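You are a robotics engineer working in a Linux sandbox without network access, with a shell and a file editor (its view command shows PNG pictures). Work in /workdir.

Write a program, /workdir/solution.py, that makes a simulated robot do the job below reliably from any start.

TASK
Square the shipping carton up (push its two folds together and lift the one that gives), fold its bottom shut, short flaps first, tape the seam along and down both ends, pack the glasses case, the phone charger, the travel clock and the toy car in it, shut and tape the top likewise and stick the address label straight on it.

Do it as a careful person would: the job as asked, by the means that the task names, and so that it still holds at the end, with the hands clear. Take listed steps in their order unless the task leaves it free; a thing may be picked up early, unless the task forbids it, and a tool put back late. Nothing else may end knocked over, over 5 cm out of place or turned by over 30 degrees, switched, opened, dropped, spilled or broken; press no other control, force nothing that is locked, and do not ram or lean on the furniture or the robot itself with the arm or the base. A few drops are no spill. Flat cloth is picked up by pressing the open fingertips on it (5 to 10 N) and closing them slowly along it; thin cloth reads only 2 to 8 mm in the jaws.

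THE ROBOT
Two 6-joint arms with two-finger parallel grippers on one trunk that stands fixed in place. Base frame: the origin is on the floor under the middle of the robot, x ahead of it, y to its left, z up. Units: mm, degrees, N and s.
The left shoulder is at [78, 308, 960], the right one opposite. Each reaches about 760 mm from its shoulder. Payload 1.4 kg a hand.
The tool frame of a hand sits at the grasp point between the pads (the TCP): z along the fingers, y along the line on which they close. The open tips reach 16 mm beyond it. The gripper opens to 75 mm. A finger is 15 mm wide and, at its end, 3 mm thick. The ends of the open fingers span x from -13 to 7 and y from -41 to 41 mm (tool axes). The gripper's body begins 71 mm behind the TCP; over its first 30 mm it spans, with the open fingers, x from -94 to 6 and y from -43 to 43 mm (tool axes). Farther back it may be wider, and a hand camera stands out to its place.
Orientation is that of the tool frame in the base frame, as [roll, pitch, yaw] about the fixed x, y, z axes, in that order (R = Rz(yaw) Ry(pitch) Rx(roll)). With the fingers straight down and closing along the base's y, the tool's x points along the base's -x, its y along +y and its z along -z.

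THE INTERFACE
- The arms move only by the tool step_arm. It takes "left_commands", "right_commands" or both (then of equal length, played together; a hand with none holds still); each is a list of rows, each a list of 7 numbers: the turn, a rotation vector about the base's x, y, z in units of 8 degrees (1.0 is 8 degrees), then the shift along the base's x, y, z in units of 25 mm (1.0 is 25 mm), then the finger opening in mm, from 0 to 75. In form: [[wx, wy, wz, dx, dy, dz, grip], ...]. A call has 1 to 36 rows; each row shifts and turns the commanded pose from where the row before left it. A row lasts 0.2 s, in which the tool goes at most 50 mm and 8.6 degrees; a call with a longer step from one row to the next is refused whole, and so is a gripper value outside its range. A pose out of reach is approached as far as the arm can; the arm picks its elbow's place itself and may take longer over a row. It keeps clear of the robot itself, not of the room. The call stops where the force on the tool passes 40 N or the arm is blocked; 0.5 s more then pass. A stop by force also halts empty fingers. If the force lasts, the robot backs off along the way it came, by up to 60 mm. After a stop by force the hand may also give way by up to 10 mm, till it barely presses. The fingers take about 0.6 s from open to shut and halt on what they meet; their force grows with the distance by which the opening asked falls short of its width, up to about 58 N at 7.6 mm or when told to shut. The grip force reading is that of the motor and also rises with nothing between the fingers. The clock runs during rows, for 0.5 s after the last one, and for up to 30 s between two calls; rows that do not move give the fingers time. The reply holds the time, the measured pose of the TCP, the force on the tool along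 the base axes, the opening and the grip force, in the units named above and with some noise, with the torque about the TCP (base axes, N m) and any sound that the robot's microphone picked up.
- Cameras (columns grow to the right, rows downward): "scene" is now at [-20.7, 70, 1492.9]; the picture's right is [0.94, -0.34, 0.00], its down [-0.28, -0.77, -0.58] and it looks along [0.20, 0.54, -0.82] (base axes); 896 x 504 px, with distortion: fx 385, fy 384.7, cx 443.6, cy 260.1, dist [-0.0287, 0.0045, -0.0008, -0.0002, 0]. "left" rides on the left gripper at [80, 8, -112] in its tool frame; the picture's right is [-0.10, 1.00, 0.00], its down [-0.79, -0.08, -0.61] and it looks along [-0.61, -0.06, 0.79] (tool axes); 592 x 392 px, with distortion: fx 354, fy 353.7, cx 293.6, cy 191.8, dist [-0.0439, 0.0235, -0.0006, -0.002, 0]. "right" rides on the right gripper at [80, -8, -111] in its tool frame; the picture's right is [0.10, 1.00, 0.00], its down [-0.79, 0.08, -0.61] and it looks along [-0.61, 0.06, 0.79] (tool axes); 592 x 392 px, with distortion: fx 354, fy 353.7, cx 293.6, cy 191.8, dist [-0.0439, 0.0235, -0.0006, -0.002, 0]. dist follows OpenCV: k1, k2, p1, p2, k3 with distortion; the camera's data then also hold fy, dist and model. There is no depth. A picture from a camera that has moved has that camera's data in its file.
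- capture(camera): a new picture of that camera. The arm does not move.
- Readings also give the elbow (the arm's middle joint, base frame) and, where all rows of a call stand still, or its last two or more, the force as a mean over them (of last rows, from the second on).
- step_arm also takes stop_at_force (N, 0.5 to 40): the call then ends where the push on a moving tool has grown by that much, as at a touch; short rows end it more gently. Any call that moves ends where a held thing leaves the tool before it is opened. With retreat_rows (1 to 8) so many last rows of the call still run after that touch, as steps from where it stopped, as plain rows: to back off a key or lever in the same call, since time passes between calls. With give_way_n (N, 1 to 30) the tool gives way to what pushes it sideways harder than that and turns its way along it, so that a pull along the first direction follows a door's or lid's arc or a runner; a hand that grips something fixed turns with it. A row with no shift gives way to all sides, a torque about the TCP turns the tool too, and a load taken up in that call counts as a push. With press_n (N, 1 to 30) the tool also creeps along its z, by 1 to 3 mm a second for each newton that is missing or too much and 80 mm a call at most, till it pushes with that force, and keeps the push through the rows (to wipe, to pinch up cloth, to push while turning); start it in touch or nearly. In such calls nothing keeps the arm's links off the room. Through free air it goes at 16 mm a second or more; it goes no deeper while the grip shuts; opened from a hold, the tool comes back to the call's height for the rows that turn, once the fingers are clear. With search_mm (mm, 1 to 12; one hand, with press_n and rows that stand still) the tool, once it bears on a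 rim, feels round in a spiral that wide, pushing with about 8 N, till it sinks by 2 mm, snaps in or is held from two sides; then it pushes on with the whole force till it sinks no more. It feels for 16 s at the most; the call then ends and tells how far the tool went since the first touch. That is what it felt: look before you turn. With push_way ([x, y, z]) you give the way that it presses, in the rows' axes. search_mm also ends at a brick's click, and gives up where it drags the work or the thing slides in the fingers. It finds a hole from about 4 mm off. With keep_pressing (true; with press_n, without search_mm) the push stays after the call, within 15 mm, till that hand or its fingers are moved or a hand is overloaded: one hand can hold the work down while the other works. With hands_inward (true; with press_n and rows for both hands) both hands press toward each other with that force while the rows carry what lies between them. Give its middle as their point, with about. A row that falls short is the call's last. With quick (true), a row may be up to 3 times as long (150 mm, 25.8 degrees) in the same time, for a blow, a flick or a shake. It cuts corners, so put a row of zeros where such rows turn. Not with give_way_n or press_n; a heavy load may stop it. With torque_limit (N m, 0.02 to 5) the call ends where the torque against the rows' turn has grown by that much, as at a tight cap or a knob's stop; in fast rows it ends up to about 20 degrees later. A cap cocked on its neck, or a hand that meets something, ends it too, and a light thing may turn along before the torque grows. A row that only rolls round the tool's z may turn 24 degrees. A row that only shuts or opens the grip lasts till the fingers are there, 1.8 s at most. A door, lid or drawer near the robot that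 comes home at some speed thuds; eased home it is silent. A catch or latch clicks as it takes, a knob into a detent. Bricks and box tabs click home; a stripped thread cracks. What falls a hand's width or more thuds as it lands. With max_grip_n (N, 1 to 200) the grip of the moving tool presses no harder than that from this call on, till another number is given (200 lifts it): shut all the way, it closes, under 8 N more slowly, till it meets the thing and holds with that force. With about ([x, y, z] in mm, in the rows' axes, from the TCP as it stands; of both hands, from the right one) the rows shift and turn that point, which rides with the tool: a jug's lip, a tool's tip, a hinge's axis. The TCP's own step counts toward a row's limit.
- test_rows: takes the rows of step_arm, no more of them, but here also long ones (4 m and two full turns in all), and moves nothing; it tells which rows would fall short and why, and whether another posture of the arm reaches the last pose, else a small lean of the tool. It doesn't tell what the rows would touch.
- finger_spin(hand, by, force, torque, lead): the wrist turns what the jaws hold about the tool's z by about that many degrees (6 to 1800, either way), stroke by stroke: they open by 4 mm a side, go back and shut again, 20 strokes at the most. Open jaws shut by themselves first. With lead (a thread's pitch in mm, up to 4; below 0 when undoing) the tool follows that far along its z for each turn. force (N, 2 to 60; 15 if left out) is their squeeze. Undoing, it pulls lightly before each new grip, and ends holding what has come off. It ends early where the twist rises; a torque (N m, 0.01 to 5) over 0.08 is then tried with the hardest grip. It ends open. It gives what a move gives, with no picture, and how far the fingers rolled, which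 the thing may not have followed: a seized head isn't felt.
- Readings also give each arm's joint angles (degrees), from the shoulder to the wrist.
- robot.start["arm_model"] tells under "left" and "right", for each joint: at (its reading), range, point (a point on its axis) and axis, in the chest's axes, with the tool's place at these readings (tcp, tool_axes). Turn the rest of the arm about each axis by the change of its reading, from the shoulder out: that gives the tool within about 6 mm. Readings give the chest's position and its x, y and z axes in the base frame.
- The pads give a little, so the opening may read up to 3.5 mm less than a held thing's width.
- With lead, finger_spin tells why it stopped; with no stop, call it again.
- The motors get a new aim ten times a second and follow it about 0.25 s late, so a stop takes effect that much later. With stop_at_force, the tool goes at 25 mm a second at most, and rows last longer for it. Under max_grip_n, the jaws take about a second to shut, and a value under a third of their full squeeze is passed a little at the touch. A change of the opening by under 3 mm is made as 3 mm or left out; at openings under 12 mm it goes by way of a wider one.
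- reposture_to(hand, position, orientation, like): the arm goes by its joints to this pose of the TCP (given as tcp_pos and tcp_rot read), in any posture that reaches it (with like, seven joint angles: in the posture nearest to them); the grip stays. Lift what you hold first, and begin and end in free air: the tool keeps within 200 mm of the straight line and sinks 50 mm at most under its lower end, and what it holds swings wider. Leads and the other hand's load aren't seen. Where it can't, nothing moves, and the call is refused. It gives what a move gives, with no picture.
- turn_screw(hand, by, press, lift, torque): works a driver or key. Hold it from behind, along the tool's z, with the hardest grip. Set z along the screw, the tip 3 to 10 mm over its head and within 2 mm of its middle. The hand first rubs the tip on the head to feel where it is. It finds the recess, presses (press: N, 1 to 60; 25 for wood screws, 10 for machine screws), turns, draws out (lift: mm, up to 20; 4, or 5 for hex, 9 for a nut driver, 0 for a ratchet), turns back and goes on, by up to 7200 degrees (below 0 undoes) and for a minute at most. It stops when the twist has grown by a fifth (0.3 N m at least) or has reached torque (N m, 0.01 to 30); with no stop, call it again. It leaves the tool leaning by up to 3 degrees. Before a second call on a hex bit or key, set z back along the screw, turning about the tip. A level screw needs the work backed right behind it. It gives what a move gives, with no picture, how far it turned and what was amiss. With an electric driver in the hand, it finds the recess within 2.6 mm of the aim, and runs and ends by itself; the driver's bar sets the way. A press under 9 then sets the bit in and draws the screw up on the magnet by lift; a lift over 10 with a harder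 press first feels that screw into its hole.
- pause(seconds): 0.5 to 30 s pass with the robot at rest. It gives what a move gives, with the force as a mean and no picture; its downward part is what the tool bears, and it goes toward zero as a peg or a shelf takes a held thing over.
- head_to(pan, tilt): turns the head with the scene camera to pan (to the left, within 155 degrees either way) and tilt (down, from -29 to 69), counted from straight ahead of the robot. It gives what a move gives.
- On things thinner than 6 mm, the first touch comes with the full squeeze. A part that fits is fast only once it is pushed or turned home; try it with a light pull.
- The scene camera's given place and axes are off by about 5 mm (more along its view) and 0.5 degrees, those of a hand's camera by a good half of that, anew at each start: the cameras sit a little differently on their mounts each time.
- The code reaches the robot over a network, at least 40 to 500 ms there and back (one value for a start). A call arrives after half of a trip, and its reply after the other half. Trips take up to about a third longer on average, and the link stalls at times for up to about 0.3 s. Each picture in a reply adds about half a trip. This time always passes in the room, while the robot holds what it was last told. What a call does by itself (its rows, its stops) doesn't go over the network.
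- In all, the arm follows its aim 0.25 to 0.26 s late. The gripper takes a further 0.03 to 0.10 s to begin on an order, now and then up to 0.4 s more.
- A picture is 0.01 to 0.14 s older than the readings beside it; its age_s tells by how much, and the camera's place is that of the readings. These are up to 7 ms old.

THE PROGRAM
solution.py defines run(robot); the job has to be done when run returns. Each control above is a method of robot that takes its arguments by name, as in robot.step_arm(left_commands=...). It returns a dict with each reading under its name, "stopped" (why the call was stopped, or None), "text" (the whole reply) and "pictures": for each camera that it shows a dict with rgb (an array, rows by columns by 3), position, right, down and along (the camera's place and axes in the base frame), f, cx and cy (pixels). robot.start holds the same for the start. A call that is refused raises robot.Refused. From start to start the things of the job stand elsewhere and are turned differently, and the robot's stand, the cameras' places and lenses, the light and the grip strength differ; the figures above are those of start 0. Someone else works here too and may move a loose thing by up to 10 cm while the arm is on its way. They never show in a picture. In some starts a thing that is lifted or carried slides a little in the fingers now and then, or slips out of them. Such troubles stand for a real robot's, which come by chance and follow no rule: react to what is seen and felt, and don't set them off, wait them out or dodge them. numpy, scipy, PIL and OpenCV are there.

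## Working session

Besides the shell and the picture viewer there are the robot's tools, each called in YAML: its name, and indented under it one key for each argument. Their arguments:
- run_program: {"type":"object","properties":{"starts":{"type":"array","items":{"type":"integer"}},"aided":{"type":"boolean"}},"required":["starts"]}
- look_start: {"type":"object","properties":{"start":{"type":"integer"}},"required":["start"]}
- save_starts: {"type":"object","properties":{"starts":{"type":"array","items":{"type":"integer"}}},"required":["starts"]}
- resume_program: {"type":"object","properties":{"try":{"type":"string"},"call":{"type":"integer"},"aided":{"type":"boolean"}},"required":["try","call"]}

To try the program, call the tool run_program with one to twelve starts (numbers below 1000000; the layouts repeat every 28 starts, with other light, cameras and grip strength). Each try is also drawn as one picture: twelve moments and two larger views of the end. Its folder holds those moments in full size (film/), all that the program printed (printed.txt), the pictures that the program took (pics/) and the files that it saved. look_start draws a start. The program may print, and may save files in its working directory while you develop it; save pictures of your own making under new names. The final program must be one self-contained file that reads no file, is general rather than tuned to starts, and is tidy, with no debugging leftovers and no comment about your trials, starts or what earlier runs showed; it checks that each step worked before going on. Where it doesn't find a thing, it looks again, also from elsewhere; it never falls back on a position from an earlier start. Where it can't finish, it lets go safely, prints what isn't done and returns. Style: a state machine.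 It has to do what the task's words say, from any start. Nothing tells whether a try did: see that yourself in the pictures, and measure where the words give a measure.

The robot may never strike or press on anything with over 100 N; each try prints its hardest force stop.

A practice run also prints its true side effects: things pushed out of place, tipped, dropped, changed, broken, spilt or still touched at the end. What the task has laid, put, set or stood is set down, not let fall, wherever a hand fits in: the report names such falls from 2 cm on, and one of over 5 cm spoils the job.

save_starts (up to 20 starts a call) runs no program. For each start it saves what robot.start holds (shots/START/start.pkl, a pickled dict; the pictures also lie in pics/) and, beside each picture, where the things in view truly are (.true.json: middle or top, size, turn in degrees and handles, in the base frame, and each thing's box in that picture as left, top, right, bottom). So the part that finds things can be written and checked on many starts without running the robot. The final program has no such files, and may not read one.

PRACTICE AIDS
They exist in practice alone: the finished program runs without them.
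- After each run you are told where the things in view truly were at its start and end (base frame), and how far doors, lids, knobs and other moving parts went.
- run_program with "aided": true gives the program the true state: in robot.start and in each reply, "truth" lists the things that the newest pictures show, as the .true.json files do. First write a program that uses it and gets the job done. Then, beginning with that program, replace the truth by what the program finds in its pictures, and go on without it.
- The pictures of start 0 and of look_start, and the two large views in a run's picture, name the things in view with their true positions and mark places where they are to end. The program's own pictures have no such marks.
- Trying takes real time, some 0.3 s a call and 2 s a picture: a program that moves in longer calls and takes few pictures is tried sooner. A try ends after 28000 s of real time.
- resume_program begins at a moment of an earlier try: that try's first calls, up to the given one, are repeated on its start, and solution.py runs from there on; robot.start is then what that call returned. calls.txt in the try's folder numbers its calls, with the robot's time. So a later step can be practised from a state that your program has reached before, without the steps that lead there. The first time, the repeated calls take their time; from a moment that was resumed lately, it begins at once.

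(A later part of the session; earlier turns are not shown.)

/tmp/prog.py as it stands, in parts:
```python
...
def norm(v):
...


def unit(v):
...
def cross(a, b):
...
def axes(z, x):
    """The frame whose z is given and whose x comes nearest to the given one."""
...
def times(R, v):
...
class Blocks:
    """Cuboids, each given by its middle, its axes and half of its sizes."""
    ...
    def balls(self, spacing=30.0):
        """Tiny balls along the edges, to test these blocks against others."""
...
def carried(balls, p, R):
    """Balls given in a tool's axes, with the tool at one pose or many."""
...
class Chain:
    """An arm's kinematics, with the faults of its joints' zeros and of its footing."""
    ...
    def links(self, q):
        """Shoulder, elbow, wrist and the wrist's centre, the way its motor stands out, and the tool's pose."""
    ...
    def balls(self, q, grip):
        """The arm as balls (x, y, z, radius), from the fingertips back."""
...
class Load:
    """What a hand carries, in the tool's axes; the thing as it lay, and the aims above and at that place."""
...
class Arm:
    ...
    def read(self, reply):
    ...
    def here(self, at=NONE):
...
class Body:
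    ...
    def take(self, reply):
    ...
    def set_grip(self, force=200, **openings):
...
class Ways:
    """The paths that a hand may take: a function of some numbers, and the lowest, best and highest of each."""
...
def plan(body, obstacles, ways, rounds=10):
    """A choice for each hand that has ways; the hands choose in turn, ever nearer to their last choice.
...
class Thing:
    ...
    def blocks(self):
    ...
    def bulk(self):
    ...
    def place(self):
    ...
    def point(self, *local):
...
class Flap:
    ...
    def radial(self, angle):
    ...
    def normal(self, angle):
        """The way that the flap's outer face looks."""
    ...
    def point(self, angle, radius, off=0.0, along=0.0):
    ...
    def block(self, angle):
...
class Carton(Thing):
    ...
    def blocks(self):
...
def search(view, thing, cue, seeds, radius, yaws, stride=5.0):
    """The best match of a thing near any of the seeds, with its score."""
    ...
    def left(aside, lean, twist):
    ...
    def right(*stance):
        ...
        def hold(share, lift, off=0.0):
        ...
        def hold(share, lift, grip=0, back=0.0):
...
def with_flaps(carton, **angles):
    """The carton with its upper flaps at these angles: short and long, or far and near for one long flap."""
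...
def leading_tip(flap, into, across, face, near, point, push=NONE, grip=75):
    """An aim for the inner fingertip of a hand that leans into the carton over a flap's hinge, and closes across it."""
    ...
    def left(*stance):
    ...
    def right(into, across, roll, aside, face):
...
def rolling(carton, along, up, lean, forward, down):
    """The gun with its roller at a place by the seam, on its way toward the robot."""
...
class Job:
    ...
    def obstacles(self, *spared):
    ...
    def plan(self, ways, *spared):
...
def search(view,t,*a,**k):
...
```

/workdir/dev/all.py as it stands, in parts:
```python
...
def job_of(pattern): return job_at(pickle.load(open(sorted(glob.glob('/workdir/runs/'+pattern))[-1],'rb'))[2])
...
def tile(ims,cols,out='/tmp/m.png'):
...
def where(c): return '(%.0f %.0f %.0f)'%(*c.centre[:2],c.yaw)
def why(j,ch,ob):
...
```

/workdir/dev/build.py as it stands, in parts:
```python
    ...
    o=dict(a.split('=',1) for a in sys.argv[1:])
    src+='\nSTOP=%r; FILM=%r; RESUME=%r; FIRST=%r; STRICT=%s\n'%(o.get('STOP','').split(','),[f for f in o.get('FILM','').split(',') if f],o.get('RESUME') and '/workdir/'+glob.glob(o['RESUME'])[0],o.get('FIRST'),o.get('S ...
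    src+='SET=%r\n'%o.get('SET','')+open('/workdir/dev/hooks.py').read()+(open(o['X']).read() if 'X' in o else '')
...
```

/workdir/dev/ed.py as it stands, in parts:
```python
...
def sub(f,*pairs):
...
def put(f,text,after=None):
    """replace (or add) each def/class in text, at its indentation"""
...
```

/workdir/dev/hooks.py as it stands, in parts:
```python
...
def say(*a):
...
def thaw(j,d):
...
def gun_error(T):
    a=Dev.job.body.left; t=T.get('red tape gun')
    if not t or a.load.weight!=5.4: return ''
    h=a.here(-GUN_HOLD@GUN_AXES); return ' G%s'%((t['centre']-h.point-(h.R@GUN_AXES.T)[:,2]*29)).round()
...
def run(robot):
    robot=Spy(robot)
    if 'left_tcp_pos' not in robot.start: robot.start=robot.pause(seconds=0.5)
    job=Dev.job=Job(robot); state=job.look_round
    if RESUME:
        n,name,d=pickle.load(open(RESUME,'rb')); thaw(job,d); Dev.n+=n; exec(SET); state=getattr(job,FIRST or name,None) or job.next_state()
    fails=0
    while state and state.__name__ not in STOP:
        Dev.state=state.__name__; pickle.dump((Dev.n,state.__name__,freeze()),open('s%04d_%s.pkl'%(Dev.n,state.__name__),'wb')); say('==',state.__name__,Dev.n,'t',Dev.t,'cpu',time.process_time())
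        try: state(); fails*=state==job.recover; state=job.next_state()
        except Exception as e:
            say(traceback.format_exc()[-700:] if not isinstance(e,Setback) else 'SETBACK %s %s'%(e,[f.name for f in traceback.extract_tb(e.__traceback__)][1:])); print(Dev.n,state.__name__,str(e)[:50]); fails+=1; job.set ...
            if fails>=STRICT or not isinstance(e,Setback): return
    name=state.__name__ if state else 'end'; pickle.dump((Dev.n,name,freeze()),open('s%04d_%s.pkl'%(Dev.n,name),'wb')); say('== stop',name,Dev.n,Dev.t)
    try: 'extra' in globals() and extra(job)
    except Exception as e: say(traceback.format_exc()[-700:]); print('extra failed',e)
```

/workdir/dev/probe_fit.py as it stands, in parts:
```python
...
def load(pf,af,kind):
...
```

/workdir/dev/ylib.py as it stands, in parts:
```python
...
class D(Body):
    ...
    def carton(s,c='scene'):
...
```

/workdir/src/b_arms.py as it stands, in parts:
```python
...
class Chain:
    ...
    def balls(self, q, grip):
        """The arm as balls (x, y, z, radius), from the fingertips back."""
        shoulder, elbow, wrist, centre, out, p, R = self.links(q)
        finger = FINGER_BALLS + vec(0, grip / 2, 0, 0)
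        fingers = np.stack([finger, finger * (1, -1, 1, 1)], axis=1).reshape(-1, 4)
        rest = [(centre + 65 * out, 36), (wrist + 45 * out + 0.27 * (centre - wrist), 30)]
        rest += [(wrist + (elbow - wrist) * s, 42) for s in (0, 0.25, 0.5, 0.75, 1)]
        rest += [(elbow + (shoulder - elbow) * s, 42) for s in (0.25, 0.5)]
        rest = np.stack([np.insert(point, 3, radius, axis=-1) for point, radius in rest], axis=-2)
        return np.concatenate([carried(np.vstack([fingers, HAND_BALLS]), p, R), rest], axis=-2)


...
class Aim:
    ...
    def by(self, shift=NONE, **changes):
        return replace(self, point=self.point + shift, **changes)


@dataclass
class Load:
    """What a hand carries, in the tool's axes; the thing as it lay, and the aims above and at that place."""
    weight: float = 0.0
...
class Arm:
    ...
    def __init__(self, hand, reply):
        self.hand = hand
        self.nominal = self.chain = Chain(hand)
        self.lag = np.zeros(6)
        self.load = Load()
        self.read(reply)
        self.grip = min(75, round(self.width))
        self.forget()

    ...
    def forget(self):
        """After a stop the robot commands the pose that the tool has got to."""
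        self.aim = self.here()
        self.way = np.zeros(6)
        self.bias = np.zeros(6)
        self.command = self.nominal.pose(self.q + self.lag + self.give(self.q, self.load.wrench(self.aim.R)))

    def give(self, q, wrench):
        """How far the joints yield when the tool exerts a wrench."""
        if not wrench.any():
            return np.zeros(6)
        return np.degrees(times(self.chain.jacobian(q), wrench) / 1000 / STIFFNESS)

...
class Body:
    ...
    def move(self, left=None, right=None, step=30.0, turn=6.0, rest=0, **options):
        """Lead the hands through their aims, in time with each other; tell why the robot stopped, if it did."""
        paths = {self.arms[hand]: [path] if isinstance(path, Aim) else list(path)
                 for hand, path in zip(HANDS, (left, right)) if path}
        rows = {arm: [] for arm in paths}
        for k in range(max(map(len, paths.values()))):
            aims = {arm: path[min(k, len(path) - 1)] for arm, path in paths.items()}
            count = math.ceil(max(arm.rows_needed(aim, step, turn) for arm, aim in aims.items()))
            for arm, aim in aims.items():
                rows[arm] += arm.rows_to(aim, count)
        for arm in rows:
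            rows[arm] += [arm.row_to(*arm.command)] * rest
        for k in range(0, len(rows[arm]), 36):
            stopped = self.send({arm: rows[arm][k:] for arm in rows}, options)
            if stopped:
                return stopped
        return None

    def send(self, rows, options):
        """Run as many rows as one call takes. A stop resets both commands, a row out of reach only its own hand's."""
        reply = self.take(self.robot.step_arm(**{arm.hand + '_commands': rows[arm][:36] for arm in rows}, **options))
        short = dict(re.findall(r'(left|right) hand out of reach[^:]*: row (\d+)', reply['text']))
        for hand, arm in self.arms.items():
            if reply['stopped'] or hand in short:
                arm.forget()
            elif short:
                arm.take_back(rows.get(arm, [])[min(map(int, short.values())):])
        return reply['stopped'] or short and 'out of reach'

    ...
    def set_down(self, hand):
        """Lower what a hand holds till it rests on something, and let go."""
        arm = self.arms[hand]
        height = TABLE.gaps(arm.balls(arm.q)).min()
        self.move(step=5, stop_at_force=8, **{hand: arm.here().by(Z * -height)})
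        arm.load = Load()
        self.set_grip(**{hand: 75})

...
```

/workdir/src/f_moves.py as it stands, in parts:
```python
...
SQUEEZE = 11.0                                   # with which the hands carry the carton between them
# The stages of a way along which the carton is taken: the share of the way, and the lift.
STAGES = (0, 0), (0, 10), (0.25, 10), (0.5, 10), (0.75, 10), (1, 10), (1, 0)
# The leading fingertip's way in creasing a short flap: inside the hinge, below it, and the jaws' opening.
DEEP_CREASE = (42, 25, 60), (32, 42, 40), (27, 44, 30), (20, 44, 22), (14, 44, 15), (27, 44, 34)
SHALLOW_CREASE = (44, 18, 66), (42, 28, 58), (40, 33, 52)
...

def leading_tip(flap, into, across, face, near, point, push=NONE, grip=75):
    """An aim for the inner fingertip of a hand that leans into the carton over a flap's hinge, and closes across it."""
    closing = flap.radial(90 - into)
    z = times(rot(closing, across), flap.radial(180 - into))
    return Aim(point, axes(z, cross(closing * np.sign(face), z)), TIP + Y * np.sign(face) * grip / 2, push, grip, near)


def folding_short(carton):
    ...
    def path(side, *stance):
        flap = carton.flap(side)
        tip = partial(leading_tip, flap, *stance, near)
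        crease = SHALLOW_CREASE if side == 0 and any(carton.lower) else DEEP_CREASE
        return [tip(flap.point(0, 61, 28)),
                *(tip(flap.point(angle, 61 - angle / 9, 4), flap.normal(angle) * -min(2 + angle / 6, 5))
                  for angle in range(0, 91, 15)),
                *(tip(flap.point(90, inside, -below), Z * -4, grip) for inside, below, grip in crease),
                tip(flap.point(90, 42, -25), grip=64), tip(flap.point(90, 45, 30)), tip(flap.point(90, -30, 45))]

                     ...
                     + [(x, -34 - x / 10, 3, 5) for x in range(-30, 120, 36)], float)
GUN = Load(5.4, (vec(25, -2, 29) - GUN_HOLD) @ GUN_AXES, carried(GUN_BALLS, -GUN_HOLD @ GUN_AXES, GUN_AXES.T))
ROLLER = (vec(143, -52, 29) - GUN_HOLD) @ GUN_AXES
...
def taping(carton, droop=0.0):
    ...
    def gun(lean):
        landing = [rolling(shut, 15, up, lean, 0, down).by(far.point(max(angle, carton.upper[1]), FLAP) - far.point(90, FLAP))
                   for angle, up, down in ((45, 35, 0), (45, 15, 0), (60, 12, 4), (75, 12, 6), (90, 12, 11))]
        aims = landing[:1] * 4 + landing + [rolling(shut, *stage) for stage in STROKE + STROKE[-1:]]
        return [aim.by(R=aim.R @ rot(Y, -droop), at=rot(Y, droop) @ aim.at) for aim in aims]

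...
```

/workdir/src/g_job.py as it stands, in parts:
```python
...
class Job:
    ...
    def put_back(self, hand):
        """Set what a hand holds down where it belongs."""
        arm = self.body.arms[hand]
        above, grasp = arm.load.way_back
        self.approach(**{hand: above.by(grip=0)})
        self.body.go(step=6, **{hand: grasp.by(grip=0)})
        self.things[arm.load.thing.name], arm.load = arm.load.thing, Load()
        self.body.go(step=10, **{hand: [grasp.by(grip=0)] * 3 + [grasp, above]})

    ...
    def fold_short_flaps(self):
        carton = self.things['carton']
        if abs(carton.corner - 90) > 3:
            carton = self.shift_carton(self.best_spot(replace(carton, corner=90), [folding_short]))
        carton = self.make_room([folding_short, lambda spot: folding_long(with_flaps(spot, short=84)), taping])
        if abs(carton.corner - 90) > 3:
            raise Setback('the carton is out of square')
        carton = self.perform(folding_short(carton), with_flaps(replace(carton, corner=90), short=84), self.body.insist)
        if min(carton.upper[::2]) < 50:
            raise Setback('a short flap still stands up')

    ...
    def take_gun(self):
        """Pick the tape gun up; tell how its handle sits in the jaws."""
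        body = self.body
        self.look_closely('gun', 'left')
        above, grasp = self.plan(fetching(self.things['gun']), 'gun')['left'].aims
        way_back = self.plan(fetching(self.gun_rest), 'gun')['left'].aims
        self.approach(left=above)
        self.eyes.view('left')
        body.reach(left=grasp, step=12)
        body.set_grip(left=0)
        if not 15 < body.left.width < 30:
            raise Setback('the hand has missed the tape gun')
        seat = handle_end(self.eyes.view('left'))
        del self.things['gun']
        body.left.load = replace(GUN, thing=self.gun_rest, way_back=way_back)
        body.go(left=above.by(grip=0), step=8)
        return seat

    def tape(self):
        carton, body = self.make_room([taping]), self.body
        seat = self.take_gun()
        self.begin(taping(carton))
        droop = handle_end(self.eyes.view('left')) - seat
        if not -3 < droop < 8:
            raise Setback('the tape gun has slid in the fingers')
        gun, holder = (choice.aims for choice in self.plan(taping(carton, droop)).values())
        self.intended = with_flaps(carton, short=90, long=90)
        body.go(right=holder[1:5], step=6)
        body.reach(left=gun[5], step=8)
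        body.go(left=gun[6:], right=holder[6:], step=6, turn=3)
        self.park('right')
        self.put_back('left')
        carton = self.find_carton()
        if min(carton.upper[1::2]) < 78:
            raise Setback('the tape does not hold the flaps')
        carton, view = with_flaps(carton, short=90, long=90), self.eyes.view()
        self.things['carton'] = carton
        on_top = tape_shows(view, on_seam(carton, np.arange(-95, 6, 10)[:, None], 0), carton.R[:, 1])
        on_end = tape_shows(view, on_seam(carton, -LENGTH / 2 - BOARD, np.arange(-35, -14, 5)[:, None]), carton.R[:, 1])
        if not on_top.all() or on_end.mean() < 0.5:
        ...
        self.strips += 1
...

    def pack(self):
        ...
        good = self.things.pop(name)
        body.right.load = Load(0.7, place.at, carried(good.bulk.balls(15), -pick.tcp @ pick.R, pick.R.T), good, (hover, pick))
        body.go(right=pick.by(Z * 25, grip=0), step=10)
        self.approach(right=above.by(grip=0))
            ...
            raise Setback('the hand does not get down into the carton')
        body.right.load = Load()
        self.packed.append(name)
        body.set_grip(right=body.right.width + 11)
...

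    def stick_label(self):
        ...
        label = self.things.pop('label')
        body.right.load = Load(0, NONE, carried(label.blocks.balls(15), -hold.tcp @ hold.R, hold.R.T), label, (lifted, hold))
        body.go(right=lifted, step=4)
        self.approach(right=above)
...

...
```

```bash
cd /workdir && cat dev/all.py; cat dev/ed.py; cat dev/L; cat dev/pics.py; ls runs | tail -20; ls runs/*.pkl
```

```text
# the program's sources in one namespace
import glob,sys,pickle,json,time
open('/tmp/prog.py','w').write('\n\n'.join(open(f).read() for f in sorted(glob.glob('/workdir/src/*.py')))+'\nSTOP=FILM=[];RESUME=None;TRUTH=0\n'+open('/workdir/dev/hooks.py').read())
exec(compile(open('/tmp/prog.py').read(),'/tmp/prog.py','exec')); Dev.log=sys.stdout
class Pic(dict):
    def __getitem__(s,k): v=dict.__getitem__(s,k); return cv2.imdecode(v,1) if k=='rgb' and v.ndim<3 else v
def shots(run):
    f=open(run+'/shots.pkl','rb'); out=[]
    try:
        while 1: e=list(pickle.load(f)); e[2]=Pic(e[2]); out.append(e)
    except EOFError: return out
class Fake:
    class Refused(Exception): pass
    start=pickle.load(open('/workdir/shots/27/start.pkl','rb'))
    def capture(s,camera): return {'pictures':{camera:s.pic}}
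def job_at(d,pic=None):
    j=Dev.job=Job(Fake()); thaw(j,copy.deepcopy(d)); j.robot.pic=pic; return j
def job_of(pattern): return job_at(pickle.load(open(sorted(glob.glob('/workdir/runs/'+pattern))[-1],'rb'))[2])
np.set_printoptions(precision=1,suppress=True,linewidth=200)
def draw(im,view,blocks,col=(0,255,0),k=1,sp=4):
    o=Outline(view,blocks,sp); P=o.points(blocks)
    for (x,y),s in zip((view.project(P)+.5)*k-.5,view.shows(P)):
        if abs(x)<1e4 and abs(y)<1e4: cv2.circle(im,(round(x),round(y)),0,col if s else (255,0,255),-1)
def big(rgb,k=1): return cv2.resize(np.ascontiguousarray(rgb[...,::-1]),None,fx=k,fy=k,interpolation=cv2.INTER_CUBIC)
def tile(ims,cols,out='/tmp/m.png'):
    ims=list(ims)
    while len(ims)%cols: ims.append(ims[0]*0)
    cv2.imwrite(out,np.vstack([np.hstack(ims[i:i+cols]) for i in range(0,len(ims),cols)]))
TRUE={'tray':'lost property tray','feeder':'label feeder','label':'address label','gun':'red tape gun','case':'glasses case','charger':'phone charger','clock':'travel clock','car':'toy car'}

def layouts(pat='05[12]_*'):
    for run in sorted(glob.glob('/workdir/runs/'+pat),key=lambda r:int(r.split('start')[1])):
        s=int(run.split('start')[1]); f='/workdir/runs/layout%02d.pkl'%s
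        if not os.path.exists(f):
            S=shots(run); j=job_at(S[-1][3]); T={t['name']:t for e in S[::-1] for t in e[4]}
            for n,t in TRUE.items():
                if t in T: j.things[n]=Thing(n,on_table(T[t]['centre']),T[t]['yaw'])
            pickle.dump({n:(t.centre,t.yaw) for n,t in j.things.items()},open(f,'wb'))
    for f in sorted(glob.glob('/workdir/runs/layout*.pkl')):
        j=Dev.job=Job(Fake()); j.things={n:(Carton if n=='carton' else Thing)(n,*t) for n,t in pickle.load(open(f,'rb')).items()}
        for a in j.body.arms.values(): a.q=PARKED.copy(); a.forget()
        yield int(f[-6:-4]),j
def brief(ch): return ' '.join('%s %.0f/%.0f %s'%(h[0],c.room,c.merit,c.numbers.round().astype(int)) for h,c in ch.items())
def where(c): return '(%.0f %.0f %.0f)'%(*c.centre[:2],c.yaw)
def why(j,ch,ob):
    out=[]
    for h,c in ch.items():
        arm=j.body.arms[h]; L=[]
        for k,a in enumerate(c.aims):
            q=arm.joints(a); b=arm.balls(q,a.grip,c.ways.load)
            for n,v in (('lo',(q-Q_LOW)*(3,3,.9,3,3,3)),('hi',(Q_HIGH-q)*3),('near',a.near.gaps(b[:len(LEEWAY)])+LEEWAY),('tab',TABLE.gaps(b[:len(LEEWAY)])+LEEWAY),('ob',ob.gaps(b)+5*(b[:,3]<18)))+((('arm',gaps_between(b,ch[OTHER[h]].balls[k])-6),) if len(ch)>1 else ()):
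                L.append((v.min(),n,v.argmin(),k))
        L.sort(); seen=[]
        for v,n,i,k in L:
            if n not in [s[1] for s in seen] and v<25 and len(seen)<3: seen.append((v,n,i,k))
        out.append('%s%s '%(h[0],c.numbers.round().astype(int))+' '.join('%.0f:%s%d@%d'%s for s in seen))
    return ' | '.join(out)
def mock_at(n,state): return job_at(pickle.load(open('/tmp/mock_%d_%s.pkl'%(n,state),'rb')))
def topview(j,*extra,k=.4,arms=None):
    im=np.full((int(1100*k),int(1500*k),3),255,np.uint8); P=lambda p:(int((750-p[1])*k),int((1000-p[0])*k))
    def box(B,col):
        for b in B.balls(6): cv2.circle(im,P(b),0,col,-1)
    box(TRUNK,(0,0,0))
    for n,t in j.things.items(): box(t.blocks if n=='table' else t.bulk,(0,100,200) if n=='carton' else (120,120,120))
    for c in extra: box(c.blocks,(0,170,0))
    for B in arms or []:
        for b in B: cv2.circle(im,P(b),max(1,int(b[3]*k)),(255,0,0),1)
    return im
import glob
def sub(f,*pairs):
    f=f if '/' in f else glob.glob('/workdir/src/*%s*.py'%f)[0]; s=open(f).read()
    for a,b in zip(pairs[::2],pairs[1::2]):
        assert s.count(a)==1,(f,a,s.count(a)); s=s.replace(a,b)
    open(f,'w').write(s)
def put(f,text,after=None):
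    """replace (or add) each def/class in text, at its indentation"""
    import re
    f=f if '/' in f else glob.glob('/workdir/src/*%s*.py'%f)[0]; L=open(f).read().rstrip('\n').split('\n')
    N=text.strip('\n').split('\n'); ind=len(N[0])-len(N[0].lstrip())
    def spans(L):
        out={}
        for i,l in enumerate(L):
            m=re.match(' {%d}(def|class) (\\w+)'%ind,l)
            if m:
                a=i
                while a and L[a-1].strip().startswith('@'): a-=1
                b=i+1
                while b<len(L) and (not L[b].strip() or len(L[b])-len(L[b].lstrip())>ind): b+=1
                while not L[b-1].strip(): b-=1
                out.setdefault(m[2],[]).append((a,b))
        return out
    for name,((a,b),) in spans(N).items():
        S=spans(L)
        if name in S: assert len(S[name])==1,name; (c,d),=S[name]; L[c:d]=N[a:b]
        else: d=S[after][-1][1] if after else len(L); L[d:d]=['']*(1 if ind else 2)+N[a:b]
        after=name
    open(f,'w').write('\n'.join(L)+'\n')
#!/bin/bash
cat $(ls -d /workdir/runs/[0-9]*${1:+start$1}/ | tail -1)log.txt | cut -c1-${2:-170}
# pics.py run scale cols call:x0,y0,x1,y1 ... : pictures that a run took, cropped
exec(open('/workdir/dev/all.py').read())
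S={e[0]:e for e in shots(sorted(glob.glob('/workdir/runs/'+sys.argv[1]))[-1])}; ims=[]; W=int(sys.argv[2])
for a in sys.argv[4:]:
    n,*c=map(int,a.replace(':',',').split(',')); im=S[n][2]['rgb']
    if c: im=im[c[1]:c[1]+c[2]*2//3,c[0]:c[0]+c[2]]
    im=cv2.resize(big(im),(W,W*2//3),interpolation=cv2.INTER_CUBIC); cv2.putText(im,str(n),(3,14),0,.5,(0,255,255)); ims.append(im)
tile(ims,int(sys.argv[3]))
layout10.pkl
layout11.pkl
layout12.pkl
layout13.pkl
layout14.pkl
layout15.pkl
layout16.pkl
layout17.pkl
layout18.pkl
layout19.pkl
layout20.pkl
layout21.pkl
layout22.pkl
layout23.pkl
layout24.pkl
layout25.pkl
layout27.pkl
probes.pkl
probes2.pkl
probes3.pkl
runs/layout01.pkl
runs/layout02.pkl
runs/layout03.pkl
runs/layout04.pkl
runs/layout05.pkl
runs/layout06.pkl
runs/layout07.pkl
runs/layout08.pkl
runs/layout09.pkl
runs/layout10.pkl
runs/layout11.pkl
runs/layout12.pkl
runs/layout13.pkl
runs/layout14.pkl
runs/layout15.pkl
runs/layout16.pkl
runs/layout17.pkl
runs/layout18.pkl
runs/layout19.pkl
runs/layout20.pkl
runs/layout21.pkl
runs/layout22.pkl
runs/layout23.pkl
runs/layout24.pkl
runs/layout25.pkl
runs/layout27.pkl
runs/probes.pkl
runs/probes2.pkl
runs/probes3.pkl
```

```bash
cd /workdir && cat > dev/pr3.py <<'E'
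exec(open('/workdir/dev/all.py').read())
A=pickle.load(open('runs/081_start27/answers.pkl','rb')); P,_=pickle.load(open('runs/probes3.pkl','rb'))
D=[]
for p,(t,qs) in zip(P,A):
    qs=np.delete(qs,2); m=re.search(r'\(row (\d+): ([^;]*)',t)
    if m and 'other arm' not in m[2]: continue
    k=int(m[1])-9 if m else None
    if k is not None and k<1: continue
    D.append((p['S'],p['M'],qs,p['Q'],k))
if __name__=='__main__':
    print(len(D),sum(d[4] is None for d in D))
    from collections import defaultdict
    G=defaultdict(list)
    for S,M,qs,Q,k in D:
        a=Chain(S).balls(qs,0); b=Chain(M).balls(Q[k if k else -1],0)
        g=norm(a[:,None,:3]-b[None,:,:3])-a[:,None,3]-b[None,:,3]; i,j=np.unravel_index(g.argmin(),g.shape)
        f=lambda i:'f' if i<16 else 'b' if i<25 else str(i)
        G[tuple(sorted((f(i),f(j))))].append('%d%s'%(g.min(),'' if k else 'n'))
    for k in sorted(G): print(k,*sorted(G[k],key=lambda s:int(s.strip('n'))))
E
python3 dev/pr3.py
```

```text
644 18
('26', '30') -18 -13 -12 -9 -8 -5 -5 -4 -4 -3
('27', '30') -24 -23 -21 -21 -17 -16 -16 -16 -15 -14 -11 -9 -9 -9 -9 -9 -9 -8 -8 -8 -7 -7 -6 -6 -5 -5 -4 -4 -4 -4 -4 -3 -3 -1 0 0 2 2 2 4 4 4 5 5 6 13
('27', '31') -29 -27 -26 -26 -18 -17 -14 -13 -13 -13 -9
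('27', '32') -7 -5 -3 -3 -3 -2 -1 4
('27', '33') -23 -18n -17 -16n -16 -14 -12
('27', '34') -24 0
('27', '35') 39
('27', '38') 33
('30', '30') -13 -13 -9 -9 -9 -8 -8 -8 -6 -6 -5 -5 -5 -4 -4 -4 -4 -3 -2 -2 -1 -1 -1 -1 0 0 0 0 1 2 2 3 5 8
('30', '31') -23 -23 -21 -20 -19 -13 -11 -6 -5 -4 -1 1 8
('30', '32') -1 -1 0 2 3 3 3 4 4 4 5 5 5 6 6 7 7 7 7 8 8 8 8 8 9 9 9 9 10 10 10 10 11 14
('30', '33') -20 -18 -16 -16 -15 -14 -14 -13 -12 -12 -12 -11 -10 -10 -10 -9 -9 -9 -9 -8 -8 -7 -7 -7 -6 -6 -4 -2
('30', '34') -33 -32n -27 -27 -26 -25 -24 -24 -21n -21 -20n -20 -20 -19n -19n -18 -18 -17n -17 -16 -16 -15 -14 -12 -11n -9 -5n -1
('30', '35') -13 1 4 8 9 10 12 13 15 18 20 24 24 29 30 34 38
('30', '36') 20 24 27 47
('30', '37') -7 -6 -4 -3 -2 -1 0 0 2 3
('30', '38') -12 -9
('30', 'b') -16 -14 -13 -11 -10 -10 -10 -8 -8 -6 -5 -5 -5 -5 -4 -4 -4 -4 -3 -3 -3 -3 -3 -2 -2 -2 -2 -2 -1 -1 0 0 0 0 0 1 1 2 2 3 4 5 6 8
('30', 'f') -14 -13 -10 -10 -10 -9 -9 -9 -8 -8 -8 -7 -7 -7 -7 -7 -7 -7 -7 -7 -7 -6 -6 -6 -6 -6 -5 -5 -5 -5 -5 -5 -4 -4 -4 -4 -3 -3 -3 -3 -3 -3 -3 -2 -2 -2 -2 -2 -2 -1 -1 -1 -1 -1 -1 -1 -1 -1 0 0 0 0 0 0 0 0 0 0 0 0 0 0 0 0 1 1 1 1 1 2 2 2 2 2 2 3 3 4 4 4 5 6 6 7 7 7 9
('31', '33') -13n
('31', '37') -3
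('31', 'b') -23 -14 -13 -12 -10 -9 -7 -3 -3 0 8
('31', 'f') -30 -30 -27 -24 -23 -22 -21 -19 -17 -17 -16 -16 -15 -14 -11 -10 -10 -10 -10 -9 -9 -8 -8 -7 -7 -6 -4 -4 -3 0 5
('32', 'b') -4 2 4 7
('32', 'f') -3 -2 -2 -2 -1 -1 0 0 0 1 1 1 1 2 2 2 2 3 3 3 3 3 3 4 4 4 4 4 4 5 5 5 5 5 5 5 6 6 6 6 6 6 6 6 6 6 7 7 7 7 8 8 8 8 8 9 9 9 9 13
('33', 'b') -14 -6 -3
('33', 'f') -19 -16 -14 -14 -14 -13 -13 -13 -13 -12 -12 -12 -12 -11 -11 -11 -11 -11 -10 -10 -10 -9 -9 -9 -9 -9 -8 -8 -7 -7 -6 -6 -6 -6 -6 -5 -5 -5 -5 -5 -4 -4 -4 -4 -3 -3 -3 -3 -3 -2 -2 -1 0 0 1 6 7 11
('34', 'b') -24 -22n -4
('34', 'f') -30 -27 -26 -26 -24n -23 -21n -20n -20 -18n -17 -17 -16n -15 -15n -12 -12 -12 -12 -12 -11 -10 -10 -10 -9 -7 -7 -6 -6 -6 -5 -5 0 1 6 10 11 24
('35', 'b') 12
('35', 'f') -20 0 4 9 11 18 22 23 27 29 32 34 34 35 35 35 36 48 49 52
('36', 'f') 21 27 27 28 29 41
('37', 'f') -2 0 18 29
('38', 'f') -10 -10 -7 -5 -5 4
```

```bash
cd /workdir && cat > dev/pr4.py <<'E'
exec(open('/workdir/dev/pr3.py').read().split("if __name__")[0])
from scipy.optimize import least_squares
def frames(h,q):
    c=Chain(h); sh,el,wr,ce,out,p,R=c.links(q); rad=unit(sh-c.foot); d=lambda a:sin(a)*rad+cos(a)*Z; ac=cross(Z,rad)
    fr=lambda o,a:np.c_[d(a),d(a-90),ac,o]
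    return np.array([fr(wr,q[1]+q[2]+q[3]),fr(el,q[1]+q[2]),fr(sh,q[1])]), c.balls(q,0)[:30]
F=[[],[]];H=[[],[]];free=[]
for S,M,qs,Q,k in D:
    for i,(h,q) in enumerate(((S,qs),(M,(Q[k]+Q[k-1])/2 if k else Q[-1]))):
        f,b=frames(h,q); F[i].append(f); H[i].append(b)
    free.append(k is None)
F=np.array(F);H=np.array(H);free=np.array(free)
B0=np.array([(0,74,65,0,36),(0,20,45,0,25),(1,245,60,0,45),(1,195,60,0,30),(1,150,60,0,26),(1,105,60,0,26),(1,60,60,0,30),(1,20,45,0,45),(1,0,0,0,48),(2,200,0,0,35),(2,140,0,0,30)],float)
L=B0[:,0].astype(int)
def gap(B,arg=0):
    W=np.concatenate([H,np.concatenate([np.einsum('anbij,bj->anbi',F[:,:,L],np.c_[B[:,:3],np.ones(len(B))]),np.broadcast_to(B[:,3:],F.shape[:2]+(len(B),1))],-1)],2)
    g=norm(W[0][:,:,None,:3]-W[1][:,None,:,:3])-W[0][:,:,None,3]-W[1][:,None,:,3]; g=g.reshape(len(g),-1)
    return np.divmod(g.argmin(1),W.shape[2]) if arg else g.min(1)
for sy in (8,.3):
    sp=np.tile([12,15,sy,12],(len(B0),1))
    def res(x):
        g=gap(B0[:,1:]+x.reshape(-1,4)*sp); g=np.where(free,np.minimum(g,0),g); return np.r_[g*np.where(g>0,1.6,1)/4,x]
    x=least_squares(res,np.zeros(sp.size),max_nfev=25).x; B=B0[:,1:]+x.reshape(-1,4)*sp; print(np.c_[L,B].round()); g=gap(B)
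    print(np.percentile(g[~free],[0,2,10,50,90,98,100])); I,J=gap(B,1); print([(int(g[k]),I[k],J[k]) for k in np.argsort(-g*~free)[:14]])
E
python3 dev/pr4.py | sed 's/np.int64//g'
```

```text
[[  0.  78.  68.  -0.  34.]
 [  0.  43.  79. -11.  15.]
 [  1. 250.  57.   0.  50.]
 [  1. 211.  64.   0.  42.]
 [  1. 164.  51.  -1.  36.]
 [  1. 117.  63.   1.  36.]
 [  1.  60.  60.   0.  30.]
 [  1.  25.  52.  -1.  80.]
 [  1.   3.   9.  -6.  59.]
 [  2. 204.  -2.  -1.  41.]
 [  2. 136.  -6.  -1.  33.]]
[-21.4 -14.2  -7.8  -1.2   4.    7.6  13.2]
[(13, (30), (27)), (13, (30), (30)), (11, (32), (22)), (10, (30), (0)), (10, (37), (14)), (9, (30), (1)), (9, (32), (22)), (9, (30), (22)), (8, (37), (0)), (8, (30), (0)), (8, (30), (22)), (7, (30), (27)), (7, (33), (27)), (7, (30), (32))]
[[  0.  77.  67.  -0.  35.]
 [  0.   7.  71.  -0.  -0.]
 [  1. 249.  56.   0.  51.]
 [  1. 206.  62.   0.  41.]
 [  1. 160.  51.  -0.  37.]
 [  1. 118.  64.   0.  35.]
 [  1.  60.  60.   0.  30.]
 [  1.  25.  51.  -0.  80.]
 [  1.   2.   9.  -0.  65.]
 [  2. 209.  -4.  -0.  43.]
 [  2. 136.  -5.  -0.  34.]]
[-22.5 -14.8  -8.2  -1.3   4.4   7.8  13.5]
[(13, (30), (27)), (13, (30), (30)), (12, (32), (22)), (11, (30), (30)), (10, (30), (0)), (9, (33), (27)), (9, (37), (14)), (9, (30), (1)), (9, (30), (22)), (8, (37), (0)), (8, (30), (0)), (7, (30), (32)), (7, (30), (1)), (7, (30), (1))]
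```

```bash
cd /workdir && cp -r src src_079 && cat > /tmp/e1.py <<'E'
import sys; sys.path.insert(0,'/workdir/dev')
from ed import *
sub('b_arms','''        rest = [(centre + 65 * out, 36), (wrist + 45 * out + 0.27 * (centre - wrist), 30)]
        rest += [(wrist + (elbow - wrist) * s, 42) for s in (0, 0.25, 0.5, 0.75, 1)]
        rest += [(elbow + (shoulder - elbow) * s, 42) for s in (0.25, 0.5)]
''','''        fore = wrist - elbow
        crook = elbow + fore * 0.057 + cross(fore, unit(cross(Z, shoulder - self.foot))) * 0.231
        rest = [(centre + 65 * out, 36), (wrist + 45 * out + 0.27 * (centre - wrist), 22)]
        rest += [(crook + (wrist - crook) * s, radius) for s, radius in ((1, 43), (0.83, 34), (0.65, 30), (0.48, 30))]
        rest += [(crook * 0.75 + elbow * 0.15 + wrist * 0.1, 74)]
        rest += [(elbow + (shoulder - elbow) * s, radius) for s, radius in ((0.2, 40), (0.5, 32))]
''',
'''        self.load = Load()
        self.read(reply)
''','''        self.load, self.free_bias = Load(), np.zeros(6)
        self.read(reply)
''',
'''        """After a stop the robot commands the pose that the tool has got to."""
        self.aim = self.here()
''','''        """After a stop the robot commands about the pose that the tool has got to."""
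        self.adrift = True
        self.aim = self.here()
''',
'''    def give(self, q, wrench):''','''    def take_up(self, load):
        self.load, self.free_bias = load, self.bias

    def let_go(self):
        self.load, self.bias = Load(), self.free_bias

    def give(self, q, wrench):''',
'''        rows = {arm: [] for arm in paths}
''','''        rows = {arm: [] for arm in paths}
        for arm in paths:
            if arm.adrift:
                self.restate(arm)
''',
'''    def send(self, rows, options):''','''    def restate(self, arm):
        """Tell the robot a hand's pose outright, since rows only add to whatever it commands."""
        p, R = arm.command
        with suppress(self.robot.Refused):
            self.take(self.robot.reposture_to(hand=arm.hand, position=p.tolist(), like=np.insert(arm.q, 2, 0).tolist(),
                                              orientation=Rotation.from_matrix(R).as_euler('xyz', True).tolist()))
            arm.adrift = False

    def send(self, rows, options):''',
'''        arm.load = Load()
        self.set_grip(**{hand: 75})''','''        arm.let_go()
        self.set_grip(**{hand: 75})''')
sub('f_moves','(27, 44, 30), (20, 44, 22), (14, 44, 15), (27, 44, 34)','(27, 44, 30), (18, 44, 19), (27, 44, 34)','GUN = Load(5.4,','GUN = Load(4.1,','rolling(shut, 15, up','rolling(shut, 22, up',
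 'tip = partial(leading_tip, flap, *stance, near)','tip = partial(fingertip, flap, *stance, near)','def leading_tip(','def fingertip(')
put('f_moves','''
def fingertip(flap, into, across, face, near, point, push=NONE, grip=75, finger=INNER):
    """An aim for one fingertip of a hand that leans into the carton over a flap's hinge, and closes across it."""
    closing = flap.radial(90 - into)
    z = times(rot(closing, across), flap.radial(180 - into))
    at = TIP + Y * np.sign(face) * finger * grip / 2
    return Aim(point, axes(z, cross(closing * np.sign(face), z)), at, push, grip, near)


def folding_long(carton):
    """Each hand in turn folds a long flap, while the other backs the opposite side.

    The jaws stand astride the flap, so that the outer pad can also press toward the hinge: else the carton tips.
    Where the short flap at its end has sprung up, the right hand holds that down while it backs the side.
    """
    sprung = carton.upper[0] < 85 or any(carton.lower)
    shut = with_flaps(carton, short=95, long=90).blocks
    thrusts = [cos(angle) * (force - BRACE * sin(angle)) for angle, force in LONG_FOLD]

    def path(side, into, across, face):
        flap, first = carton.flap(side), min(carton.upper[side], 50)
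        along = 50.0 * sprung * (side - 2)
        others = shut + Blocks(carton.flap(4 - side).block(46 * (side == 3)))

        def tip(angle, radius, off, push=NONE, grip=26, flap_at=None):
            near = others + Blocks(flap.block(angle if flap_at is None else flap_at))
            return fingertip(flap, into, across, face, near, flap.point(angle, radius, off, along), push, grip, OUTER)

        above, astride = tip(first, 96, 18, grip=40), tip(first, 58, 18, grip=40)
        fold = [tip(max(angle, first), 58, 2, flap.normal(angle) * -force - flap.radial(angle) * BRACE * cos(angle))
                for angle, force in LONG_FOLD]
        fold = [astride, *fold, tip(60, 60, 8), tip(60, 60, 8).by(Z * 45)]
        if side == 1:
            beside = tip(0, -12, 24, grip=0, flap_at=46)
            backing = [beside.by(flap.inward * 19, push=flap.inward * thrust) for thrust in thrusts]
            return [above, *fold, beside.by(Z * 55), beside, *backing, beside, beside.by(Z * 55)]
        on = tip(first, 25, 10, grip=40)
        if sprung:
            on = fingertip(flap, 6, across, face, on.near, flap.point(90, 24, 0, along + 5), grip=36)
        backing = [on.by(flap.inward * 9 - Z * 3, push=flap.inward * thrust - Z * 3 * sprung) for thrust in thrusts]
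        above = on.by(Z * 92) if sprung else above
        return [above, on, *backing, on, on.by(Z * 30), astride, *fold]

    return {hand: Ways(partial(path, side), (8, 20, 35), (-40, 0, 40), (-1, 0.01, 1))
            for hand, side in zip(HANDS, (1, 3))}
''')
sub('f_moves','''# The stages of a way along''','''BRACE = 3.5                                      # the push toward the hinge in folding a long flap
INNER, OUTER = 1, -1                             # the fingers of a hand that stands astride a wall
# The stages of a way along''')
sub('g_job','''        self.things[arm.load.thing.name], arm.load = arm.load.thing, Load()
''','''        self.things[arm.load.thing.name] = arm.load.thing
        arm.let_go()
''','body.left.load = replace(GUN, thing=self.gun_rest, way_back=way_back)','body.left.take_up(replace(GUN, thing=self.gun_rest, way_back=way_back))',
'''        body.right.load = Load(0.7, place.at, carried(good.bulk.balls(15), -pick.tcp @ pick.R, pick.R.T), good, (hover, pick))
''','''        body.right.take_up(Load(0.7, place.at, pick.holding(good.bulk), good, (hover, pick)))
''','''        body.right.load = Load()
        self.packed''','''        body.right.let_go()
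        self.packed''','''        body.right.load = Load(0, NONE, carried(label.blocks.balls(15), -hold.tcp @ hold.R, hold.R.T), label, (lifted, hold))
''','''        body.right.take_up(Load(0, NONE, hold.holding(label.blocks), label, (lifted, hold)))
''','''        body.right.load = Load()
        body.go(right=[laid''','''        body.right.let_go()
        body.go(right=[laid''','''                arm.load = Load()
''','''                arm.let_go()
''','with_flaps(spot, short=84)','with_flaps(spot, short=89)','corner=90), short=84)','corner=90), short=89)',
'''np.arange(-95, 6, 10)[:, None], 0)''','''np.arange(-95, 96 * (self.strips % 2), 10)[:, None], 0)''')
sub('b_arms','''        return replace(self, point=self.point + shift, **changes)
''','''        return replace(self, point=self.point + shift, **changes)

    def holding(self, blocks):
        """Balls along the edges of what the tool takes here, in its axes."""
        return carried(blocks.balls(15), -self.tcp @ self.R, self.R.T)
''')
sub('dev/hooks.py','a.load.weight!=5.4','a.load.weight<3')
E
python3 /tmp/e1.py && cat dev/mock.py; grep -h "seen" runs/079_start*/log.txt | grep "\[84  0 84  0\] ->" | cut -c1-190
```

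```text
# dry run of solution.py from a layout, on a robot that simply follows its rows: mock.py layouts [first state]
import sys,pickle,os,glob,time,traceback
exec(compile(open('/workdir/solution.py').read(),'solution.py','exec'))
class Mock:
    class Refused(Exception): pass
    def __init__(s): s.start=pickle.load(open('/workdir/shots/27/start.pkl','rb')); s.S=dict(s.start,text='',stopped=None); s.t=0
    def step_arm(s,**k):
        for h in HANDS:
            rows=k.get(h+'_commands')
            if rows is None: continue
            assert 1<=len(rows)<=36; n=len(rows)
            for r in rows: assert len(r)==7 and 0<=r[6]<=75 and norm(vec(*r[3:6]))*25<=50 and norm(vec(*r[:3]))*8<=8.6,r
            a=Dev.job.body.arms[h]; q=a.joints(a.aim); p,R=a.nominal.pose(q+a.lag)
            if joint_room(q)<0: print('  !! joint limit',h,q,[f.name for f in traceback.extract_stack()[1:-3]])
            s.S[h+'_tcp_pos']=p; s.S[h+'_tcp_rot']=Rotation.from_matrix(R).as_euler('xyz',degrees=True); s.S[h+'_width']=max(r[6],22*(r[6]<1 and h=='left') if 'tape' in Dev.state else list(GOODS.values())[min(3,len(Dev.job.packed))].width*(r[6]<1) if Dev.state=='pack' else 0)
        s.t+=n*.2+.8; return dict(s.S)
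    def capture(s,camera): return {'text':'','pictures':{camera:s.start['pictures'][camera]}}
    def __getattr__(s,n): return lambda **k: dict(s.S)
exec(open('/workdir/dev/mock_eyes.py').read())
Dev.state=''; Dev.log=open('/tmp/mock.log','w')
for n in ([int(f[-6:-4]) for f in sorted(glob.glob('/workdir/runs/layout*.pkl'))] if sys.argv[1]=='all' else map(int,sys.argv[1].split(','))):
    j=Dev.job=Job(Mock()); j.things={k:(Carton if k=='carton' else Thing)(k,*t) for k,t in pickle.load(open('/workdir/runs/layout%02d.pkl'%n,'rb')).items()}
    j.park(); j.eyes.calibrated=True; j.gun_rest=j.things['gun']; state=j.square_up; out=Dev.out=[]; t=time.time(); say('#### layout',n)
    try:
        while state and state.__name__ not in STOP and len(out)<150: out.append('|'+''.join(w[0] for w in state.__name__.split('_'))); say('==',state.__name__); Dev.state=state.__name__; pickle.dump(freeze(),open('/tmp/mock_%d_%s.pkl'%(n,state.__name__),'wb')); state(); state=j.next_state()
    except Exception as e: out.append('SETBACK %s %s'%(e,[f.name for f in traceback.extract_tb(e.__traceback__)][1:]))
    print(n,' '.join(out),'sim %.0f cpu %.0f'%(j.robot.t,time.time()-t),flush=True)
  seen 126 (453 -12 -59.6) S c90 [84  0 84  0] -> (453 -11 -61.7) S c90 [83  0 77  0] 0.62 err [-8. -6.  1.] -0.7 
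  seen 126 (453 -12 -59.6) S c90 [84  0 84  0] -> (453 -11 -61.7) S c90 [83  0 77  0] 0.62 err [-8. -6.  1.] -0.7 
  seen 484 (505 -108 -42.4) S c90 [84  0 84  0] -> (505 -108 -41.6) S c90 [71  0 75  0] 0.94 err [ 93. 110.   1.] -179.6 
  seen 125 (468 172 -87.5) S c90 [84  0 84  0] -> (467 170 -88.0) S c90 [66  0 82  0] 0.92 err [-2. -3.  1.] -1.0 lbf=83
  seen 509 (455 -9 -47.8) S c90 [84  0 84  0] -> (455 -10 -47.0) S c90 [70  0 73  0] 0.89 err [110. 104.   1.] -179.0 
  seen 116 (456 103 -110.3) S c90 [84  0 84  0] -> (455 106 -112.3) S c90 [71  0 80  0] 0.83 err [-8.  2.  1.] -1.3 lbf=81
  seen 123 (454 80 -103.2) S c90 [84  0 84  0] -> (453 82 -104.8) S c90 [79  0 81  0] 0.89 err [ 9. -5.  1.] -1.8 
  seen 138 (516 -6 -107.3) S c90 [84  0 84  0] -> (514 -11 -107.8) S c90 [67  0 82  0] 0.88 err [-13.  -3.   1.] -1.8 
  seen 211 (445 160 -64.0) S c90 [84  0 84  0] -> (444 161 -65.5) S c90 [86  0 87  0] 0.74 err [11. -5.  1.] -0.5 lbf=85
  seen 211 (445 160 -64.0) S c90 [84  0 84  0] -> (444 161 -65.5) S c90 [86  0 87  0] 0.74 err [11. -5.  1.] -0.5 lbf=85
  seen 123 (466 185 -76.5) S c90 [84  0 84  0] -> (465 186 -78.6) S c90 [85  0 85  0] 0.83 err [-3. -1.  1.] -2.6 lbf=83
  seen 158 (467 194 -112.5) S c90 [84  0 84  0] -> (468 195 -114.9) S c90 [79  0 82  0] 0.82 err [ 0. -6.  1.] -1.9 lbf=84
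  seen 167 (404 89 -59.0) S c90 [84  0 84  0] -> (403 89 -60.4) S c90 [84  0 85  0] 0.82 err [-7. -4.  1.] -0.4 lbf=83
  seen 507 (431 13 -45.9) S c90 [84  0 84  0] -> (433 11 -45.3) S c90 [72  0 79  0] 0.97 err [104. 106.   1.] -179.3 
  seen 141 (457 133 -63.9) S c90 [84  0 84  0] -> (456 131 -66.1) S c90 [85  0 83  0] 0.73 err [ 2. -6.  1.] -1.1 lbf=81
  seen 141 (457 133 -63.9) S c90 [84  0 84  0] -> (456 131 -66.1) S c90 [85  0 83  0] 0.73 err [ 2. -6.  1.] -1.1 lbf=81
  seen 123 (448 35 -116.0) S c90 [84  0 84  0] -> (448 38 -118.3) S c90 [70  0 82  0] 0.80 err [-12.   4.   1.] -1.3 
```

```bash
cd /workdir && cat > /tmp/e1.py <<'E'
import sys; sys.path.insert(0,'/workdir/dev')
from ed import *
sub('f_moves','carton.upper[0] < 85 or any(carton.lower)','any(carton.lower)','*fold, beside.by(Z * 55), beside','*fold, beside.by(Z * 95), beside',
'Where the short flap at its end has sprung up, the right hand holds that down while it backs the side.','On the packed carton one short flap is creased less; the right hand holds it down while it backs the side.')
sub('dev/build.py',"o.get('RESUME') and '/workdir/'+glob.glob(o['RESUME'])[0]","o.get('RESUME') and ['/workdir/'+f for p in o['RESUME'].split(',') for f in glob.glob('runs/'+p)]")
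sub('dev/hooks.py',"n,name,d=pickle.load(open(RESUME,'rb')); thaw(job,d)","""off=lambda s:sum(norm(s[2]['arms'][h].reading[0]-job.body.arms[h].reading[0]) for h in HANDS)
        n,name,d=st=min((pickle.load(open(f,'rb')) for f in RESUME),key=off); say('resumed',n,name,float(off(st))); [a.__dict__.update(adrift=True) for a in job.body.arms.values()]; thaw(job,d)""")
E
python3 /tmp/e1.py; for s in 30 31 33 34 37 38 39 40; do echo $s $(cd runs/079_start$s; ls s0*.pkl | sed 's/.pkl//'); done; python3 dev/build.py STOP=tape && timeout 500 python3 dev/mock.py 3,5,9,12
```

```text
30 s0000_look_round s0003_calibrate s0047_square_up s0090_tip_over s0097_fold_short_flaps s0125_fold_long_flaps s0164_tape s0206_tape s0208_recover s0212_tape s0278_recover s0282_tape s0328_tip_over s0346_tip_over s0356_pack s0388_pack s0416_pack s0450_pack s0479_fold_short_flaps s0509_fold_long_flaps s0552_recover s0556_fold_long_flaps s0596_recover s0600_fold_long_flaps
31 s0000_look_round s0003_calibrate s0047_square_up s0082_tip_over s0089_fold_short_flaps s0116_fold_long_flaps s0166_recover s0170_fold_long_flaps s0212_recover s0216_fold_long_flaps
33 s0000_look_round s0003_calibrate s0047_square_up s0087_tip_over s0098_fold_short_flaps s0123_fold_long_flaps s0176_recover s0180_fold_long_flaps s0223_recover s0227_fold_long_flaps
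34 s0000_look_round s0003_calibrate s0047_square_up s0102_tip_over s0110_fold_short_flaps s0138_fold_long_flaps s0191_recover s0195_fold_long_flaps s0235_recover s0239_fold_long_flaps
37 s0000_look_round s0003_calibrate s0047_square_up s0104_tip_over s0113_fold_short_flaps s0124_recover s0128_fold_short_flaps s0158_fold_long_flaps s0210_recover s0214_fold_long_flaps s0248_recover s0252_fold_long_flaps s0284_tape s0358_recover s0368_fold_short_flaps s0370_recover
38 s0000_look_round s0003_calibrate s0047_square_up s0129_tip_over s0140_fold_short_flaps s0167_fold_long_flaps s0198_tape s0241_tape s0302_recover s0306_tape s0346_tip_over s0363_tip_over s0370_pack s0395_pack s0431_pack s0458_pack s0481_fold_short_flaps s0507_fold_long_flaps s0548_recover s0552_fold_long_flaps s0590_recover s0594_fold_long_flaps
39 s0000_look_round s0003_calibrate s0047_square_up s0094_tip_over s0116_fold_short_flaps s0141_fold_long_flaps s0191_recover s0195_fold_long_flaps s0231_recover s0235_fold_long_flaps s0264_tape s0316_tape s0375_tip_over s0384_tip_over s0392_pack s0425_pack s0452_pack s0478_pack s0499_recover s0510_pack s0533_recover s0545_pack
40 s0000_look_round s0003_calibrate s0047_square_up s0088_tip_over s0095_fold_short_flaps s0123_fold_long_flaps s0162_recover s0166_fold_long_flaps s0196_recover s0200_fold_long_flaps s0236_fold_short_flaps s0259_recover s0262_recover
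3 |su 17 |to >(481 70 -57) 14 25 |fsf 17 |flf >(442 94 -46) 16 21 sim 214 cpu 103
5 |su >(467 2 -110) 25 17 |to 25 |fsf 18 |flf >(438 102 -46) 15 20 sim 203 cpu 79
9 |su 6 |to 16 |fsf 18 |flf >(441 101 -41) 9 20 sim 201 cpu 73
12 |su >(490 -33 -115) 25 17 |to 25 |fsf 18 |flf >(417 37 -50) 23 21 sim 208 cpu 74
```

```bash
cd /workdir && cat > /tmp/t.py <<'E'
exec(open('/workdir/dev/all.py').read())
for f in sorted(glob.glob('runs/079_start*/s0[1-5]*fold_long*')):
    j=job_of(f[5:]); c=j.things['carton']
    if max(c.upper[1::2])>0: continue
    ch=plan(j.body,j.obstacles('carton'),folding_long(c)); print(f[14:22],where(c),why(j,ch,j.obstacles('carton')))
E
python3 /tmp/t.py
```

```text
31/s0116 (455 106 -112) l[ 8 25  1] -96:lo2@12 -86:hi3@11
40/s0123 (448 38 -118) l[ 8 25  1] -112:lo2@12 -74:hi3@11
```

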